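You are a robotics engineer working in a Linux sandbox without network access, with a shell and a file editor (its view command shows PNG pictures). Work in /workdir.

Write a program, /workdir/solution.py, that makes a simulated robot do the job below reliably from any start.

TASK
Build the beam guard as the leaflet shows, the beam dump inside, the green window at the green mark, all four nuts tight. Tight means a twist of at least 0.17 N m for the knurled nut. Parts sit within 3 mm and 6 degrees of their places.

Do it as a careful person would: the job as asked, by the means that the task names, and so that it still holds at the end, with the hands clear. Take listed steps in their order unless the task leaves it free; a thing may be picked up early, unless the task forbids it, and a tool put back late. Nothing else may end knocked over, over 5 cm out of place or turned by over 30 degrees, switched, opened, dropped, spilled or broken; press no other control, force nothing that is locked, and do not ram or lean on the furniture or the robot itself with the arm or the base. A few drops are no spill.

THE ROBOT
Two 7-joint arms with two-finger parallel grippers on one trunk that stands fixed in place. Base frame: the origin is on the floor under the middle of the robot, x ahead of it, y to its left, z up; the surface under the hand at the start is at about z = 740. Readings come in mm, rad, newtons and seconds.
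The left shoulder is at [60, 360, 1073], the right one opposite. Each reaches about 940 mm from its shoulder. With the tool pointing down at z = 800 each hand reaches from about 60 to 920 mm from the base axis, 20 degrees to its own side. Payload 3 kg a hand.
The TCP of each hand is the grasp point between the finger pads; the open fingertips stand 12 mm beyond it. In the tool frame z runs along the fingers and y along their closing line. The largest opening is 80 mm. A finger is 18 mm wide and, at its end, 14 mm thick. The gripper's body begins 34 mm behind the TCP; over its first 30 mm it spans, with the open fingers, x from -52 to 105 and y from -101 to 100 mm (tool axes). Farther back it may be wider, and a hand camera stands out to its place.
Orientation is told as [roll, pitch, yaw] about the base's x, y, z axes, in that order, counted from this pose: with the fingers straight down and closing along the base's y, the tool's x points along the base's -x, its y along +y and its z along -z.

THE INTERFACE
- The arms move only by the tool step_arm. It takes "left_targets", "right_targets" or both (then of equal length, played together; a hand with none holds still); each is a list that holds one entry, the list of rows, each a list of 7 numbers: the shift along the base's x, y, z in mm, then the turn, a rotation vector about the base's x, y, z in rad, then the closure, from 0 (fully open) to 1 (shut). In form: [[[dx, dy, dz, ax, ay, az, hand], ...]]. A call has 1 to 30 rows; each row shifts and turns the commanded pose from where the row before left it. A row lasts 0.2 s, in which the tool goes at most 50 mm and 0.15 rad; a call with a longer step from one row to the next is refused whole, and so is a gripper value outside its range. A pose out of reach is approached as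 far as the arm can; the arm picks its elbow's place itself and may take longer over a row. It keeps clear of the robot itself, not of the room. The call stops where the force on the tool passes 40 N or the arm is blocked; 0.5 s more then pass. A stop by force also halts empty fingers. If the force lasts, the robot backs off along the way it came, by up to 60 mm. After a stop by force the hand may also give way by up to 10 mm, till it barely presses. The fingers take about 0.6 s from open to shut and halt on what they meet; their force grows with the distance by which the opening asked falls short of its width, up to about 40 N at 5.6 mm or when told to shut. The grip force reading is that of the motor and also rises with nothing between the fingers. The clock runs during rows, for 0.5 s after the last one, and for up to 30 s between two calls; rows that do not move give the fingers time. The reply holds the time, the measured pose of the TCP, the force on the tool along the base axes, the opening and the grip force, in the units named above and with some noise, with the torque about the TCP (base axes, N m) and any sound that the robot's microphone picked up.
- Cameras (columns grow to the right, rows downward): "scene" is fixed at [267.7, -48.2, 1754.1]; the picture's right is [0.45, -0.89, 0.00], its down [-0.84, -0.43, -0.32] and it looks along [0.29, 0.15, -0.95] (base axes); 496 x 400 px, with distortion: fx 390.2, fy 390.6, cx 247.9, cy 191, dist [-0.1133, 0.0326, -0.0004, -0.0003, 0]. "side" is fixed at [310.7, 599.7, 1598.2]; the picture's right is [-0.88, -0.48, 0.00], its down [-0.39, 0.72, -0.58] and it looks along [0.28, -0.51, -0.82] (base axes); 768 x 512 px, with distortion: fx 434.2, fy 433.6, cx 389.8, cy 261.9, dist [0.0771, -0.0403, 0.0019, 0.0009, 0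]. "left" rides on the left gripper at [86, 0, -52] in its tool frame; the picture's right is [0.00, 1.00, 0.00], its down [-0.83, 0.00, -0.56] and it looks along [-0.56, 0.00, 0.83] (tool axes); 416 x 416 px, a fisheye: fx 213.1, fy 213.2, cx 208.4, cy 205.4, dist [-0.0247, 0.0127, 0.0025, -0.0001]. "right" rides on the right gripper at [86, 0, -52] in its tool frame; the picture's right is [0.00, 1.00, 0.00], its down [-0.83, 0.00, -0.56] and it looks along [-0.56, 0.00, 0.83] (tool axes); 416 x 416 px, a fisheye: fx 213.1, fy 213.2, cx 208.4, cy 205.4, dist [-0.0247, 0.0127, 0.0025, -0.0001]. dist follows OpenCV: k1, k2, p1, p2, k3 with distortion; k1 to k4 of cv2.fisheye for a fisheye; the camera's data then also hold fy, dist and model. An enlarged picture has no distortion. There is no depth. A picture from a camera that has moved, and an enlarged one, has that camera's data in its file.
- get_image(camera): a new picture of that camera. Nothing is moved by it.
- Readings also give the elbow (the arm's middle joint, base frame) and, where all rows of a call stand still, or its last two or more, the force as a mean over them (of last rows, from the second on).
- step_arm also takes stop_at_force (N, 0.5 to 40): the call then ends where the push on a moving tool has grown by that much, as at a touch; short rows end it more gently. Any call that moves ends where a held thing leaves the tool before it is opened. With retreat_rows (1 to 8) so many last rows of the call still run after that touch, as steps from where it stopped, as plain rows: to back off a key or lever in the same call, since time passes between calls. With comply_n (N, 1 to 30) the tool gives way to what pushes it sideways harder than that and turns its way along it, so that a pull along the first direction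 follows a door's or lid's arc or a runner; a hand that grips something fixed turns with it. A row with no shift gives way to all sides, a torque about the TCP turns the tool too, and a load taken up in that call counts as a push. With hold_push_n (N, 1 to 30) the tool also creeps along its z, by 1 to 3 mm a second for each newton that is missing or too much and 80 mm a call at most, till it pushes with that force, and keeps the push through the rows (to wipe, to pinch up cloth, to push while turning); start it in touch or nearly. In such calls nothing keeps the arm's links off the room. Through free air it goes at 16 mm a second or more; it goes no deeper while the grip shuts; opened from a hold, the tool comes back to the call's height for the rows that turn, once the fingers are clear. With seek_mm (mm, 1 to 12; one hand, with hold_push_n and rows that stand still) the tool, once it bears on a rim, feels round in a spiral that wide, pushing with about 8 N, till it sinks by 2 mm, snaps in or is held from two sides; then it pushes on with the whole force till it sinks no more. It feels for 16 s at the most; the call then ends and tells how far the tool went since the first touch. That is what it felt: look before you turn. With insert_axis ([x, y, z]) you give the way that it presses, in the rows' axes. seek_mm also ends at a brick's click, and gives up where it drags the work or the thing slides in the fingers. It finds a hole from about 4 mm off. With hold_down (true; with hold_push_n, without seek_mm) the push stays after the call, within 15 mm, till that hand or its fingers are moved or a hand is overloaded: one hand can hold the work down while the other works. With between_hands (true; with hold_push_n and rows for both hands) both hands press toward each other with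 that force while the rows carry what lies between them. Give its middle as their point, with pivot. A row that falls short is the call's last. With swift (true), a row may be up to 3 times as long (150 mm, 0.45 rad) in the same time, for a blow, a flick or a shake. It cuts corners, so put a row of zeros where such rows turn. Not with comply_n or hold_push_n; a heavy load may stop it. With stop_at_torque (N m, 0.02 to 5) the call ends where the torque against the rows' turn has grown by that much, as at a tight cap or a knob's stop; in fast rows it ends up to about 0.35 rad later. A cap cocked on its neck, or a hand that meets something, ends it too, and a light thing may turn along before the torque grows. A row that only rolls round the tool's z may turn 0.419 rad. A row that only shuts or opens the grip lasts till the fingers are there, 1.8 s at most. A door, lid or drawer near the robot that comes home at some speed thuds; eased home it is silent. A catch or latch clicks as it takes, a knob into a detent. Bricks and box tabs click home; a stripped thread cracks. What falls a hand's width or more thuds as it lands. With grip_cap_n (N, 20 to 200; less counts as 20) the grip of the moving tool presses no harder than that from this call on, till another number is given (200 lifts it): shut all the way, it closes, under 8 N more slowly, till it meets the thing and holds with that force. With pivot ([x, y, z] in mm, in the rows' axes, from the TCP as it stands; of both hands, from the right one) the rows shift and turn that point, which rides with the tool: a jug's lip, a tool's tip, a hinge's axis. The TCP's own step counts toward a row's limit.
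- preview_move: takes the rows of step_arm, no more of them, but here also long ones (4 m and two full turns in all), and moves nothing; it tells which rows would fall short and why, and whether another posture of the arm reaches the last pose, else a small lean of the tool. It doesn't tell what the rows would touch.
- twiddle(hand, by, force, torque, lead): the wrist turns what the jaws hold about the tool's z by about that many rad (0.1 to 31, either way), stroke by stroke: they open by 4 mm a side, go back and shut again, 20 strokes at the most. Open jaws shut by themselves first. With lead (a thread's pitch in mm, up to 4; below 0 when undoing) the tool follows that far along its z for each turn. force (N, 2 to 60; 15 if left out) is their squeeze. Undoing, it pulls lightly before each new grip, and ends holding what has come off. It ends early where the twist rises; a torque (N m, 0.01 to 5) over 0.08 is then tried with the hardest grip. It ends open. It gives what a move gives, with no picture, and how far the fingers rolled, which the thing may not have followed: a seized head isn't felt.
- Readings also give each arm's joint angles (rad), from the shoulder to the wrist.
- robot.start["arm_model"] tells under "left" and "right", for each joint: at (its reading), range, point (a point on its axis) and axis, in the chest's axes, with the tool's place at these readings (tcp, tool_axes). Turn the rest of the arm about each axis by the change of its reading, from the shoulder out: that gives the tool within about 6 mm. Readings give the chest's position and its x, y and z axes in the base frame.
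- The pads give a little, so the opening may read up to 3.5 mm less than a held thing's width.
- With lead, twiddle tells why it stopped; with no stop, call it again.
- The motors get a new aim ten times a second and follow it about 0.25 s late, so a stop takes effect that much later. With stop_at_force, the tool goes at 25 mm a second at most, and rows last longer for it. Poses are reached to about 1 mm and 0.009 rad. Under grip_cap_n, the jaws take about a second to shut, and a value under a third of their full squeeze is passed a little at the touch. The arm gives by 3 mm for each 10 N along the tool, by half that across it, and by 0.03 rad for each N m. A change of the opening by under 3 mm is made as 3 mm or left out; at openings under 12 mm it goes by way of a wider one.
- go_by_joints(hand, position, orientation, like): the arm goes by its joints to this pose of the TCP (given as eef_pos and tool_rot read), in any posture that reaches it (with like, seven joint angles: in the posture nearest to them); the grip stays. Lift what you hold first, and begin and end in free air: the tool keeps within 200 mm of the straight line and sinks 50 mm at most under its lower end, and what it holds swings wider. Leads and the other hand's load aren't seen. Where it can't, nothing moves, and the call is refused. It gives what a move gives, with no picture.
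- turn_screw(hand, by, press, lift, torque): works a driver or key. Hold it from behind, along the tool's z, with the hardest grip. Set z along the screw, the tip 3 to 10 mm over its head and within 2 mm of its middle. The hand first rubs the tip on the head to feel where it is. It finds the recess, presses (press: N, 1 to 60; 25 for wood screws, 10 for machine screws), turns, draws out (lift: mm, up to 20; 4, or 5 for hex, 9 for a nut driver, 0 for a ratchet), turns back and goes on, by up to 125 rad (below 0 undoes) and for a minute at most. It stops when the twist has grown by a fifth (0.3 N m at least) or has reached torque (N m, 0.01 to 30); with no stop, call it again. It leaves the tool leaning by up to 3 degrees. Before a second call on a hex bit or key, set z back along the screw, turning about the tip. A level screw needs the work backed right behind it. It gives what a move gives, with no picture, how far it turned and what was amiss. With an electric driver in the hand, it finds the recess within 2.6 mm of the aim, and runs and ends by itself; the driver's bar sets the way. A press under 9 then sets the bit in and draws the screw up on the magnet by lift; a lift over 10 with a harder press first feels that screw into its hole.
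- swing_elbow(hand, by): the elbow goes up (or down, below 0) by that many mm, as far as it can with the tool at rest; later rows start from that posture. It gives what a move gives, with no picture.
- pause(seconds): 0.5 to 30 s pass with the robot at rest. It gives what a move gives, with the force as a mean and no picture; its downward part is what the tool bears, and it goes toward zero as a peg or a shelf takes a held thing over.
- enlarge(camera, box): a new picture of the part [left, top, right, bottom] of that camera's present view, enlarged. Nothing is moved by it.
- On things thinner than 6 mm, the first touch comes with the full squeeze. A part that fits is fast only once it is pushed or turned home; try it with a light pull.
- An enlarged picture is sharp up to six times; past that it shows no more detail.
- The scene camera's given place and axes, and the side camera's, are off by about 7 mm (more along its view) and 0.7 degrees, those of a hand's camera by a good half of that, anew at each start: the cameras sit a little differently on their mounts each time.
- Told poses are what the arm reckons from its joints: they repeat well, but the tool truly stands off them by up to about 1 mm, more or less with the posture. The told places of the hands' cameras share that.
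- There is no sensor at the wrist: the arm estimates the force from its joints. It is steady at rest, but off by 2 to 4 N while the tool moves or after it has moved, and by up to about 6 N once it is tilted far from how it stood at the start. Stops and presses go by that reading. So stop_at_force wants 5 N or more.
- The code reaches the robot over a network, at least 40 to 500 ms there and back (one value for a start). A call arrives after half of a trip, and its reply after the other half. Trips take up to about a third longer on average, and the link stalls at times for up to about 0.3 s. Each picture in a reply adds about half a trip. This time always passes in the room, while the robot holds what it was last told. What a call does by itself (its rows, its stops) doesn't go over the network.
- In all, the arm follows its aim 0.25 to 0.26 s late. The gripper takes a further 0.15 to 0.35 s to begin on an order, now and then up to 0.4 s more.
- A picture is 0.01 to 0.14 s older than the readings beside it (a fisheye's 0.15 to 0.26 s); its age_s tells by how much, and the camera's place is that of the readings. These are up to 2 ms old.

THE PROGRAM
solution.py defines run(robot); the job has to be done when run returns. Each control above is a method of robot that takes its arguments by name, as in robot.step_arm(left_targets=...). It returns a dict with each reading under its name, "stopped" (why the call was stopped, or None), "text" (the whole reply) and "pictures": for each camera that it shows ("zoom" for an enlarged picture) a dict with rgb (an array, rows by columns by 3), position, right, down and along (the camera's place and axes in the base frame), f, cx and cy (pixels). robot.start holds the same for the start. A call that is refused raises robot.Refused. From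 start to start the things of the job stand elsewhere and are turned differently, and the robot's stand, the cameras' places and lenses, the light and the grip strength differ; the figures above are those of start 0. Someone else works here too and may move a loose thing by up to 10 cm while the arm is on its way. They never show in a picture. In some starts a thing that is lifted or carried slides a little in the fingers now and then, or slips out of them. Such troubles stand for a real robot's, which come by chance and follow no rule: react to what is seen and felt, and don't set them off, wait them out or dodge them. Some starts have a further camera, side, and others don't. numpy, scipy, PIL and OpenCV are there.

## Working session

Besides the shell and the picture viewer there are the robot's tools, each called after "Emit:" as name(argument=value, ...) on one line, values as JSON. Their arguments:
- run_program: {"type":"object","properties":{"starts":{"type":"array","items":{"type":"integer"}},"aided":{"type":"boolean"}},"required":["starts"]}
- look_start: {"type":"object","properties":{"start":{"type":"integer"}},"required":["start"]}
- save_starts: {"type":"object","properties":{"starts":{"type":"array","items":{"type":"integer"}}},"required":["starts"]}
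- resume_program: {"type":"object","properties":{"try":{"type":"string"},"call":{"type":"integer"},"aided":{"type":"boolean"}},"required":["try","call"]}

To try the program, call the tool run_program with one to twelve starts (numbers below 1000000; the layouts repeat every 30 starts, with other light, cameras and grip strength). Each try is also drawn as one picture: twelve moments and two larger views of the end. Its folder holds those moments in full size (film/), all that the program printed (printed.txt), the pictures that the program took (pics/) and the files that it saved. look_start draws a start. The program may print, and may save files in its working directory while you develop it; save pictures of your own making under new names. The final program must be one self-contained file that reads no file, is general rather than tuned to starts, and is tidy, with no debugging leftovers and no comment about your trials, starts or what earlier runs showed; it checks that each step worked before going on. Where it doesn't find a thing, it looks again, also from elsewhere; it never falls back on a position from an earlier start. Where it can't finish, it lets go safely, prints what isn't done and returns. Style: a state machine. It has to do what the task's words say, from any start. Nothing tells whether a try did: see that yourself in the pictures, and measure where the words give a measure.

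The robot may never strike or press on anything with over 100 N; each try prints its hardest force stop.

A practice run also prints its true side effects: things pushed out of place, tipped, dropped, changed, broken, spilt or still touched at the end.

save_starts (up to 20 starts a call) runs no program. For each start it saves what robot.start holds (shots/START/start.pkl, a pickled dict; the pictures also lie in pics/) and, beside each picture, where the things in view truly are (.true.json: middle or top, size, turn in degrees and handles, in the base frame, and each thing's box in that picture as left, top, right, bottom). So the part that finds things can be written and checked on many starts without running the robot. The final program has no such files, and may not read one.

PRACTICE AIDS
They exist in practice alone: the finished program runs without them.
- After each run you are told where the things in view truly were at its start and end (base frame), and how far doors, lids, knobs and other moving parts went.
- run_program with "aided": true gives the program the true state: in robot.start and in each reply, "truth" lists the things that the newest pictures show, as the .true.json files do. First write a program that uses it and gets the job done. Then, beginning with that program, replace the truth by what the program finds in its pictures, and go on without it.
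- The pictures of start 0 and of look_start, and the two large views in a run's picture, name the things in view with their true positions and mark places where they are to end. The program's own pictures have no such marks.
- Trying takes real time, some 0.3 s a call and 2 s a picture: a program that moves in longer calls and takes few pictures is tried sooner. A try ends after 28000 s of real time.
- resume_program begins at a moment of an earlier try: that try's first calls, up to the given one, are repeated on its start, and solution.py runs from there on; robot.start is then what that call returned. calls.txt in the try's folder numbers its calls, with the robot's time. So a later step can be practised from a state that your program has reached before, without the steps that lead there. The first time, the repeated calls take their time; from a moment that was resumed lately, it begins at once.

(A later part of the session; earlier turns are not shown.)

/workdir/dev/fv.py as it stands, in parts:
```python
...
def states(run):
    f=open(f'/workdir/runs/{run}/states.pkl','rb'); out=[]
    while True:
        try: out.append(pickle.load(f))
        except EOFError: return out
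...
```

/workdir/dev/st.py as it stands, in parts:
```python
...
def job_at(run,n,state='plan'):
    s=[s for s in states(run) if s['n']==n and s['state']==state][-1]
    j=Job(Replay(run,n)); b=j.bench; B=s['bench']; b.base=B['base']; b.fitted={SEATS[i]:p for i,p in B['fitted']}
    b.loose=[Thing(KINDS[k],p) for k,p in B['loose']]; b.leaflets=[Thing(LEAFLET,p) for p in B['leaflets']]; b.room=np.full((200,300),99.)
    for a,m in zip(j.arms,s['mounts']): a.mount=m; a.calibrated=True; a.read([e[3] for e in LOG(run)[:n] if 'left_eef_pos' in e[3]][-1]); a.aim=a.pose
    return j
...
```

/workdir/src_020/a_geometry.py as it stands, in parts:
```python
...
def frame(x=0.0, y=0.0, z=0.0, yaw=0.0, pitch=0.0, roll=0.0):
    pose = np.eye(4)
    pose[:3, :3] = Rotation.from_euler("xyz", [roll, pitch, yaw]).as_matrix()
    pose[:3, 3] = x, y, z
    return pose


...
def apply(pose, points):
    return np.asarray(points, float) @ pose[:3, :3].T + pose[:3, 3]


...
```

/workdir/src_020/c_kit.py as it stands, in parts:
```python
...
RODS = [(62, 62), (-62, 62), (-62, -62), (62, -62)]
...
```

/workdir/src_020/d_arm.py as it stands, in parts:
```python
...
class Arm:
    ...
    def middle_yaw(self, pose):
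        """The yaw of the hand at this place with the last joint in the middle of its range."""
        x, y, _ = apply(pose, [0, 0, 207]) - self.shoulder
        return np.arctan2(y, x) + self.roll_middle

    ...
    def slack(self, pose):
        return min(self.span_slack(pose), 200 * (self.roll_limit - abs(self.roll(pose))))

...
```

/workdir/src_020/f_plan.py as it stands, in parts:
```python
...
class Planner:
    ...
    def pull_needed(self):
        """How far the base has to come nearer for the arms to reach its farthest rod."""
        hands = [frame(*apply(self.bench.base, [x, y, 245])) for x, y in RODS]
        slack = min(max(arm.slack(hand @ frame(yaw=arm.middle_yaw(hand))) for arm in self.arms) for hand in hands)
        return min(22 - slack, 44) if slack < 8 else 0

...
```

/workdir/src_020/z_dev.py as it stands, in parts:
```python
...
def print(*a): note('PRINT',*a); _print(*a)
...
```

```bash
cd /workdir; for s in 41 48 50 51; do echo "#### $s"; grep -n "stops\|PICK nut\|load nut\|no nut\|not where\|slipped" runs/020_start$s/notes.txt | sed 's/  */ /g; s/\[ /[/g' | cut -c1-150 | head -70; done
```

```text
#### 41
69:225 395 PRINT The blue panel is not where it was seen.
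133:404 684 == PICK nut left [342.04 -191.14 757.52 -0. -0. -45. ] -> [458.89 -19.82 884.48 -0. 0. -36.78] strain 3.2
139:432 732 load nut 0.79 [-0.54 -0.32 0.05 0.15 -0.14 0.01]
161:531 919 == PICK nut left [284.68 -20.36 754.64 0. -0. 0. ] -> [557.56 56.94 883.3 -0. 0. -37.19] strain 3.6
165:540 936 == PICK nut left [284.74 -21.03 744.67 180. 0. 54.03] -> [384.22 -157.57 771.89 180. -76.87 30. ] strain 22.3
167:546 948 == PICK nut left [284.55 -20.73 755.21 0. 0. -0. ] -> [557.56 56.94 883.3 -0. 0. -37.19] strain 3.6
173:566 982 load nut 0.76 [0.29 -0.26 -0.06 -0.06 0.12 -0. ]
191:645 1133 == PICK nut left [389.92 11.38 762.43 -0. -0. -30. ] -> [535.29 -116.96 883.38 -0. 0. -37.15] strain 9.3
197:665 1165 load nut 0.80 [-0.09 -0.11 -2.72 0.21 0.11 0.2 ]
199:670 1173 PRINT The nut stops 9 mm over its place.
200:678 1179 load nut 0.83 [-0.09 -0.17 -2.76 0.21 0.11 0.2 ]
202:685 1190 PRINT The nut stops 9 mm over its place.
203:693 1196 load nut 0.87 [-0.09 -0.16 -2.72 0.21 0.11 0.2 ]
205:700 1206 PRINT The nut stops 8 mm over its place.
206:708 1212 load nut 0.82 [-0.09 -0.19 -2.73 0.21 0.11 0.2 ]
208:713 1220 PRINT The nut stops 7 mm over its place.
209:721 1226 load nut 0.85 [-0.09 -0.15 -2.73 0.21 0.11 0.2 ]
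211:728 1237 PRINT The nut stops 9 mm over its place.
212:736 1243 load nut 0.83 [-0.09 -0.08 -2.86 0.21 0.11 0.2 ]
231:818 1390 PRINT PLAN: no nut is to be had
235:842 1422 == PICK nut left [399.39 -55.31 746.87 180. -86.89 -178.77] -> [391.79 -156.89 758.93 0. -45.84 -120. ] strain 12.9
237:849 1439 == PICK nut left [409.02 -57.18 753.14 -0. 87.45 -0.32] -> [325.67 -172.5 755.5 150. 90. 0. ] strain 16.1
243:866 1474 load nut 0.92 [8.78 -0.2 -11.78 -177.95 76.66 -178.19]
245:871 1486 == PICK nut left [325.67 -172.5 752.5 150. 90. 0. ] -> [403.11 -221.79 758.93 -0. 45.84 -30. ] strain 10.1
251:890 1521 load nut 0.86 [4.93 -0.15 -3.35 -0.39 65.92 -0.43]
253:899 1537 == PICK nut left [400. -220. 754. 0. 0. -15.] -> [632.9 -40.64 884.38 -0. 0. -37.23] strain 3.4
254:907 1548 PRINT The nut is not where it was seen.
259:930 1576 == PICK nut left [389.61 -211.88 754.44 0. -0. -45. ] -> [632.81 -40.55 883.4 -0. 0. -37.19] strain 3.4
265:956 1640 load nut 0.76 [-0.39 0.02 0.25 -0.21 -0.11 -0. ]
267:961 1648 PRINT The nut stops 9 mm over its place.
268:969 1654 load nut 0.90 [-0.39 -0. 0.22 -0.21 -0.11 -0. ]
270:976 1665 PRINT The nut stops 8 mm over its place.
271:984 1671 load nut 0.90 [-0.39 0.02 0.23 -0.2 -0.11 -0. ]
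273:989 1679 PRINT The nut stops 9 mm over its place.
274:997 1685 load nut 0.85 [-0.39 0.01 0.19 -0.21 -0.11 -0. ]
#### 48
6:44 71 == PICK nut left [381.98 -98.43 761.65 0. 0. -75. ] -> [560. 170. 757. 0. 0. -60.] strain 5.9
12:64 134 load nut 0.73 [-0.56 -0.02 -1.95 0.16 0.4 -0.29]
14:65 137 PRINT SET_DOWN: the nut has slipped out
126:398 686 PRINT INSERT: the green window has slipped out
154:490 844 == PICK nut left [559.51 168.77 754.31 0. 0. -165. ] -> [452.98 -24.36 884.67 -0. -0. -167.88] strain 3.0
160:517 891 load nut 0.76 [0.77 -0.08 0.27 -0.12 0. 0.3 ]
177:591 1036 == PICK nut left [299.23 -20.1 754.24 -0. 0. -165. ] -> [447.4 -147.62 882.43 -0. -0. -167.67] strain 3.3
183:612 1072 load nut 0.80 [0.11 -0.05 -0.15 -0.06 -0.34 0.01]
185:617 1080 PRINT The nut stops 7 mm over its place.
186:625 1086 load nut 0.88 [0.11 -0.08 -0.17 -0.06 -0.34 0.01]
188:630 1094 PRINT The nut stops 7 mm over its place.
189:638 1100 load nut 0.88 [0.11 -0.07 -0.18 -0.06 -0.34 0.01]
191:645 1110 PRINT The nut stops 8 mm over its place.
192:653 1116 load nut 0.92 [0.11 -0.03 -0.18 -0.06 -0.34 0.01]
194:660 1128 PRINT The nut stops 7 mm over its place.
195:668 1133 load nut 0.90 [0.11 -0.07 -0.18 -0.06 -0.34 0.01]
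225:799 1343 == PICK nut left [338.14 -195.42 756.2 0. -0. -120. ] -> [576.74 -29.63 882.65 -0. -0. -167.67] strain 3.3
231:822 1381 load nut 0.79 [0.02 -0.11 -0.92 0.02 -0.11 -0.19]
251:911 1547 == PICK nut right [379.72 -14.34 761.55 0. -0. 0. ] -> [569.41 -154.17 883.37 0. -0. 102.17] strain 9.5
257:936 1596 load nut 0.62 [0.02 -0.02 -1.35 0.01 0. -0.11]
#### 50
131:400 631 == PICK nut left [401.69 -60.52 753.05 0. 0. -165. ] -> [542.69 81.51 883.97 0. -0. -162.56] strain 3.4
137:420 660 load nut 0.70 [0.3 -0.21 -0.05 0.11 -0.17 0.01]
154:494 786 == PICK nut right [387.54 74.97 753.66 0. -0. -165. ] -> [548.64 -42.32 882.36 0. 0. 107.42] strain 4.0
160:518 826 load nut 0.76 [-0.06 -0.19 0.45 -0.12 0.11 0.01]
162:524 834 PRINT The nut stops 8 mm over its place.
163:532 839 load nut 0.80 [-0.06 -0.18 0.45 -0.13 0.11 0.01]
165:539 849 PRINT The nut stops 7 mm over its place.
166:547 855 load nut 0.81 [-0.06 -0.18 0.45 -0.12 0.11 0.01]
184:624 988 == PICK nut left [358.5 21.27 753.43 -0. -0. -0. ] -> [665.74 85.44 882.65 0. -0. -162.64] strain 4.1
190:652 1040 load nut 0.68 [-0.13 -0.14 -1.13 0.23 -0.23 -0. ]
207:727 1165 == PICK nut right [443.43 72.18 761.34 -0. -0. -30. ] -> [671.99 -37.91 882.93 0. 0. 107.9 ] strain 7.6
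213:756 1214 load nut 0.70 [-0.01 -0.35 -2.53 -0.17 -0.23 0.37]
#### 51
65:209 326 PRINT The post stops 131 mm over its place.
131:387 573 == PICK nut right [304.49 126.77 752.59 0. 0. 165. ] -> [589.11 -99.78 884.69 0. 0. 109.03] strain 3.3
137:414 616 load nut 0.64 [-0.45 0.18 -0.34 0.18 -0.17 -0.18]
139:420 624 PRINT The nut stops 9 mm over its place.
140:428 629 load nut 0.64 [-0.45 0.17 0.42 0.18 -0.17 -0.18]
157:501 748 == PICK nut left [292.96 -48.46 752.41 -0. 0. 180. ] -> [464.02 -109.19 883.21 0. -0. -161.43] strain 3.4
163:527 791 load nut 0.65 [0.09 0.11 -0.6 0. 0.12 0.02]
165:532 797 PRINT The nut stops 8 mm over its place.
166:540 802 load nut 0.69 [0.09 0.12 -0.59 0. 0.12 0.02]
183:612 922 == PICK nut right [388.34 -166.53 751.83 0. -0. 45. ] -> [458. 17.2 882.18 0. 0. 108.57] strain 3.6
189:638 962 load nut 0.61 [0.03 0.23 -2.12 -0.1 0.06 0.08]
206:711 1084 == PICK nut left [373.4 -58.88 759.79 -0. -0. -0. ] -> [579.97 21.53 883.37 0. -0. -161.38] strain 8.4
212:738 1133 load nut 0.77 [0.07 0.12 -0.18 0.11 0.29 0.12]
```

```bash
cd /workdir; sed -n 191,232p runs/020_start41/notes.txt | sed 's/  */ /g; s/\[ /[/g' | cut -c1-150; echo; sed -n 177,205p runs/020_start48/notes.txt | sed 's/  */ /g; s/\[ /[/g' | cut -c1-150; cat dev/st.py; cat dev/fv.py
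```

```text
645 1133 == PICK nut left [389.92 11.38 762.43 -0. -0. -30. ] -> [535.29 -116.96 883.38 -0. 0. -37.15] strain 9.3
650 1143 loose nut 0.83 [389.49 10.88 762.84 0. 0. ] d [-0.42 -0.5 0.41 0. ]
652 1150 feel 0.0 [-0.4 -1.1 1.5]
654 1151 loose nut 0.81 [389.52 11.02 762.99 0. 0. ] d [0.02 -0.02 -0.04 0. ]
656 1156 feel 0.0 [-0.3 -1.3 2.8]
658 1159 == INSERT
665 1165 load nut 0.80 [-0.09 -0.11 -2.72 0.21 0.11 0.2 ]
670 1173 feel 11.8 [0.1 0.1 2.1]
670 1173 PRINT The nut stops 9 mm over its place.
678 1179 load nut 0.83 [-0.09 -0.17 -2.76 0.21 0.11 0.2 ]
685 1190 feel 12.0 [-0.3 -0.9 2.1]
685 1190 PRINT The nut stops 9 mm over its place.
693 1196 load nut 0.87 [-0.09 -0.16 -2.72 0.21 0.11 0.2 ]
700 1206 feel 11.4 [1.8 -1.2 0.3]
700 1206 PRINT The nut stops 8 mm over its place.
708 1212 load nut 0.82 [-0.09 -0.19 -2.73 0.21 0.11 0.2 ]
713 1220 feel 10.4 [1.8 0.2 1. ]
713 1220 PRINT The nut stops 7 mm over its place.
721 1226 load nut 0.85 [-0.09 -0.15 -2.73 0.21 0.11 0.2 ]
728 1237 feel 12.0 [-1.9 -0.5 1.7]
728 1237 PRINT The nut stops 9 mm over its place.
736 1243 load nut 0.83 [-0.09 -0.08 -2.86 0.21 0.11 0.2 ]
741 1252 feel 0.0 [-0.7 2. 7. ]
743 1255 == CHECK
748 1259 seat nut 0.85 [-62.13 -62.46 130.26 -0. 0. -75. ]
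748 1259 == TIGHTEN
754 1267 seat nut 0.71 [-63.21 -62.65 131.09 -0. 0. -75. ]
757 1273 feel 0.0 [0. -1.2 2.2]
760 1278 stroke False roll -2.52 q7 -2.95 z 886.1 gap 23.8 grip 30.9 [-1.1 3.1 1.9]
765 1289 stroke False roll -2.51 q7 -2.946 z 885.0 gap 23.8 grip 30.8 [0.5 -1.2 0.4]
770 1300 stroke False roll -2.52 q7 -2.948 z 885.2 gap 24.1 grip 30.9 [-0.1 0.8 0.3]
775 1313 stroke False roll -2.51 q7 -2.937 z 883.3 gap 23.8 grip 31.3 [0.7 -1.2 1. ]
780 1324 stroke False roll -2.52 q7 -2.95 z 883.2 gap 24.1 grip 31.3 [0.1 1.1 1. ]
785 1337 stroke False roll -2.51 q7 -2.941 z 882.2 gap 23.8 grip 31.0 [0.8 -0.6 1.1]
790 1349 stroke False roll -2.51 q7 -2.941 z 880.9 gap 23.8 grip 30.7 [-1.6 0.2 -0.3]
795 1358 stroke True roll 1.35 q7 0.604 z 881.1 gap 24.1 grip 31.1 [0.1 0.4 -0.3]
800 1370 stroke False roll 1.31 q7 0.576 z 880.8 gap 24.1 grip 31.4 [0. -0.9 0.3]
805 1376 stroke True roll 1.41 q7 0.674 z 880.3 gap 23.8 grip 31.1 [-0.1 2.5 0.4]
810 1383 stroke True roll 2.48 q7 1.646 z 880.1 gap 23.8 grip 30.9 [1.6 -1.3 0.5]
818 1390 seat nut 0.76 [-62.85 -62.25 124.99 -0. 0. -75. ]
818 1390 PRINT PLAN: no nut is to be had
818 1390 == RECOVER

591 1036 == PICK nut left [299.23 -20.1 754.24 -0. 0. -165. ] -> [447.4 -147.62 882.43 -0. -0. -167.67] strain 3.3
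596 1048 loose nut 0.91 [299.08 -19.81 754.57 -1.37 0. ] d [-0.15 0.29 0.33 0. ]
598 1055 feel 0.0 [0. -0.7 -0.1]
601 1058 loose nut 0.85 [298.74 -19.97 753.13 -0. -0. ] d [0.08 -0.18 -0.1 0. ]
603 1063 feel 0.0 [-1.6 -0.5 0.8]
605 1066 == INSERT
612 1072 load nut 0.80 [0.11 -0.05 -0.15 -0.06 -0.34 0.01]
617 1080 feel 10.3 [-1. -1.3 -0.7]
617 1080 PRINT The nut stops 7 mm over its place.
625 1086 load nut 0.88 [0.11 -0.08 -0.17 -0.06 -0.34 0.01]
630 1094 feel 10.1 [-1.4 -1.1 0.8]
630 1094 PRINT The nut stops 7 mm over its place.
638 1100 load nut 0.88 [0.11 -0.07 -0.18 -0.06 -0.34 0.01]
645 1110 feel 11.1 [-0.1 -0.8 1.6]
645 1110 PRINT The nut stops 8 mm over its place.
653 1116 load nut 0.92 [0.11 -0.03 -0.18 -0.06 -0.34 0.01]
660 1128 feel 9.8 [-1.4 -3.5 1.8]
660 1128 PRINT The nut stops 7 mm over its place.
668 1133 load nut 0.90 [0.11 -0.07 -0.18 -0.06 -0.34 0.01]
673 1141 feel 0.0 [-0.5 0. 4.9]
675 1144 == CHECK
680 1148 seat nut 0.84 [61.63 -61.73 131.46 -0. 0. -75. ]
680 1148 == TIGHTEN
686 1159 seat nut 0.74 [64.55 -63.05 132.23 0. -0. -75. ]
691 1168 feel 0.0 [-1.2 0.6 1.4]
694 1173 stroke False roll -2.52 q7 -3.37 z 886.3 gap 24.2 grip 31.2 [3.4 -1.9 1. ]
699 1185 stroke False roll -2.52 q7 -3.372 z 884.8 gap 23.8 grip 30.6 [5.1 -1.3 -0.6]
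704 1197 stroke False roll -2.52 q7 -3.362 z 883.9 gap 23.8 grip 31.0 [0.4 -0.7 -1. ]
709 1207 stroke True roll 1.51 q7 0.323 z 883.8 gap 24.2 grip 30.6 [-0.3 -1.1 1.1]
from rp import *
def job_at(run,n,state='plan'):
    s=[s for s in states(run) if s['n']==n and s['state']==state][-1]
    j=Job(Replay(run,n)); b=j.bench; B=s['bench']; b.base=B['base']; b.fitted={SEATS[i]:p for i,p in B['fitted']}
    b.loose=[Thing(KINDS[k],p) for k,p in B['loose']]; b.leaflets=[Thing(LEAFLET,p) for p in B['leaflets']]; b.room=np.full((200,300),99.)
    for a,m in zip(j.arms,s['mounts']): a.mount=m; a.calibrated=True; a.read([e[3] for e in LOG(run)[:n] if 'left_eef_pos' in e[3]][-1]); a.aim=a.pose
    return j
def surveys(run):
    """stitched views of each survey: list of (call, views)"""
    L=LOG(run); out=[]
    for s in states(run):
        if s['state']=='survey':
            ns=[i for i in range(s['n']+1,min(s['n']+45,len(L)+1)) if L[i-1][1]=='enlarge' and L[i-1][0]=='survey'][:16]
            if len(ns)<16: continue
            M=dict(zip(('left','right'),states(run)[-1]['mounts']))
            out.append((s['n'],[stitch([view(run,n) for n in ns[i:i+4]],M[L[ns[i]-1][2]['camera']]) for i in range(0,16,4)]))
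    return out
def crop(v,c,r,size=300,im=None):
    u=v.project(np.array([c],float))[0]; k=r*v.f/norm(v.eye-c); im=rgb(v) if im is None else im
    M=np.array([[size/2/k,0,size/2-u[0]*size/2/k],[0,size/2/k,size/2-u[1]*size/2/k]]); return cv2.warpAffine(im,M,(size,size),flags=cv2.INTER_CUBIC)
def looks(run,kinds=('survey','search')):
    """(state record, four stitched views) of each survey and search"""
    L=LOG(run); out=[]; ST=states(run)
    for s,nx in zip(ST,ST[1:]):
        if s['state'] in kinds:
            ns=[i for i in range(s['n']+1,nx['n']+1) if L[i-1][1]=='enlarge'][:16]
            M=dict(zip(('left','right'),ST[-1]['mounts']))
            if len(ns)==16: out.append((s,nx,lambda ns=ns,M=M:[stitch([view(run,n) for n in ns[i:i+4]],M[L[ns[i]-1][2]['camera']]) for i in range(0,16,4)]))
    return out
def bench_of(s):
    b=Bench(); B=s['bench']; b.base=B['base']; b.fitted={SEATS[i]:p for i,p in B['fitted']}
    b.loose=[Thing(KINDS[k],p) for k,p in B['loose']]; b.leaflets=[Thing(LEAFLET,p) for p in B['leaflets']]; b.room=np.full((200,300),99.) if B['room'] is None else B['room'].astype(float)
    return b
from sv import *
KINDS={k.name:k for k in (BASE,DUMP,POST,PANEL,WINDOW,ROOF,NUT)}
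_L={}
def LOG(run):
    if run not in _L: _L[run]=load('/workdir/runs/'+run)
    return _L[run]
def view(run,n,mount=None):
    e=LOG(run)[n-1][3]; p=e['pictures']['zoom']
    v=View(np.log(cv2.imdecode(p['rgb'],1).astype(np.float32)+12),p['f'],(p['cx'],p['cy']),e['hand'],e['mount'] if mount is None else mount); v.n=n; return v
def fits(run): return [(a,KINDS[k],ns,p,s,[Solid(*x) for x in sol]) for a,k,ns,p,s,sol in pickle.load(open(f'/workdir/runs/{run}/fits.pkl','rb'))]
def states(run):
    f=open(f'/workdir/runs/{run}/states.pkl','rb'); out=[]
    while True:
        try: out.append(pickle.load(f))
        except EOFError: return out
if __name__=='__main__':
    out=[]
    for arg in sys.argv[1:]:
        run,ns=arg.split(':'); F=fits(run)
        for n in map(int,ns.split(',')):
            v=view(run,n); f=[f for f in F if n in f[2]]
            out.append((f'{run[9:]}:{n} '+(f'{f[-1][0][6:]} {f[-1][4]:.2f}' if f else ''),draw(v,f[-1][1].shape,f[-1][3],solids=f[-1][5]) if f else rgb(v)))
    show(out,cols=min(4,len(out)),scale=.9)
```

```bash
cd /workdir; head -12 runs/020_start42/notes.txt | sed 's/  */ /g; s/\[ /[/g' | cut -c1-200; cat > dev/t40.py <<'E'
from st import *
r='020_start42'
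S_=[s for s in states(r) if s['state']=='plan']
for s in S_[:3]+S_[-1:]:
    j=job_at(r,s['n']); b=j.bench
    hands=[frame(*apply(b.base,[x,y,245])) for x,y in RODS]
    print(s['n'],b.base[:3,3].round(1),[round(max(a.slack(h@frame(yaw=a.middle_yaw(h))) for a in j.arms)) for h in hands])
E
cd dev; python3 t40.py; ls ../runs/020_start42 ../runs/020_start42/film | head -40
```

```text
0 0 odds {}
0 0 == SURVEY
32 54 mount left [-3.59 0.6 -1.42 0.06 -0.14 0.11] [729.97 -41.92 754. -0. -0. -2.74]
44 83 mount right [0.06 2.89 -2.86 0.03 0.04 -0.13] [729.77 -41.76 754. -0. -0. -2.54]
44 83 parts post[578 53 851 0] post[433 -27 851 0] post[496 -294 850 0] post[488 -153 851 0] anel[716 -238 850 0] anel[592 -261 850 0] anel[675 -246 849 0] ndow[634 -254 848 0] roof[584 219 771 0] dum
44 83 == PICK post right [578.43 52.95 850.64 0. -0. 125.08] -> [450. 180. 853. 0. 0. 30.] strain 1.9
49 116 loose post 0.84 [578.07 53.43 850.33 0. 35.43] d [0.02 0.14 0.05 -0. ]
51 121 feel 0.0 [-1.6 1.4 -1.9]
55 125 loose post 0.91 [578. 53.31 850.09 0. 35.48] d [-0.04 -0.1 0.04 0. ]
59 134 feel 0.0 [-1.3 2.4 1. ]
61 138 == SET_DOWN
64 144 load post 0.97 [0.2 -0.09 8.01 -0.14 -0.29 0.2 ]
44 [729.8 -41.8 754. ] [-28, 82, 121, 10]
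73 [729.8 -41.8 754. ] [-28, 82, 121, 10]
98 [729.8 -41.8 754. ] [-28, 82, 121, 10]
983 [683.7 -43.9 752.7] [11, 120, 163, 54]
../runs/020_start42:
calls.txt
film
film.png
fits.pkl
log.pkl
notes.txt
pics
printed.txt
solution.py
states.pkl

../runs/020_start42/film:
00_0s.png
01_68s.png
02_134s.png
03_215s.png
04_333s.png
05_464s.png
06_708s.png
07_921s.png
08_1137s.png
09_1400s.png
10_1641s.png
11_1976s.png
```

View /workdir/runs/020_start42/film.png

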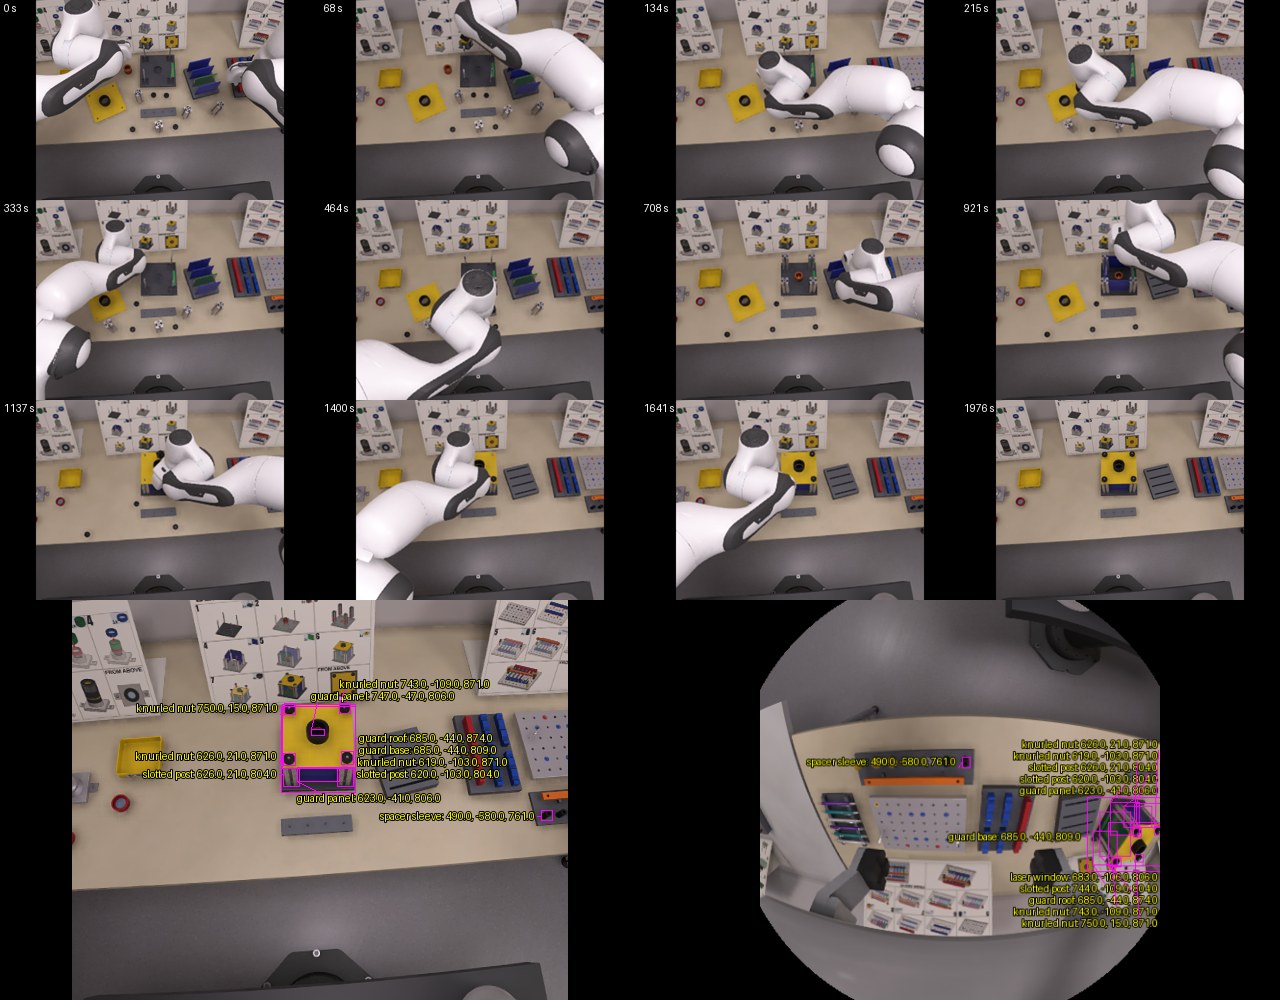

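```bash
cd /workdir; sed -i 's/return min(22 - slack, 44) if slack < 8 else 0/return min(22 - slack, 43) if slack < 8 else 0/' src/f_plan.py; sh mk.sh z_dev.py 0
```

```text
(no output)
```

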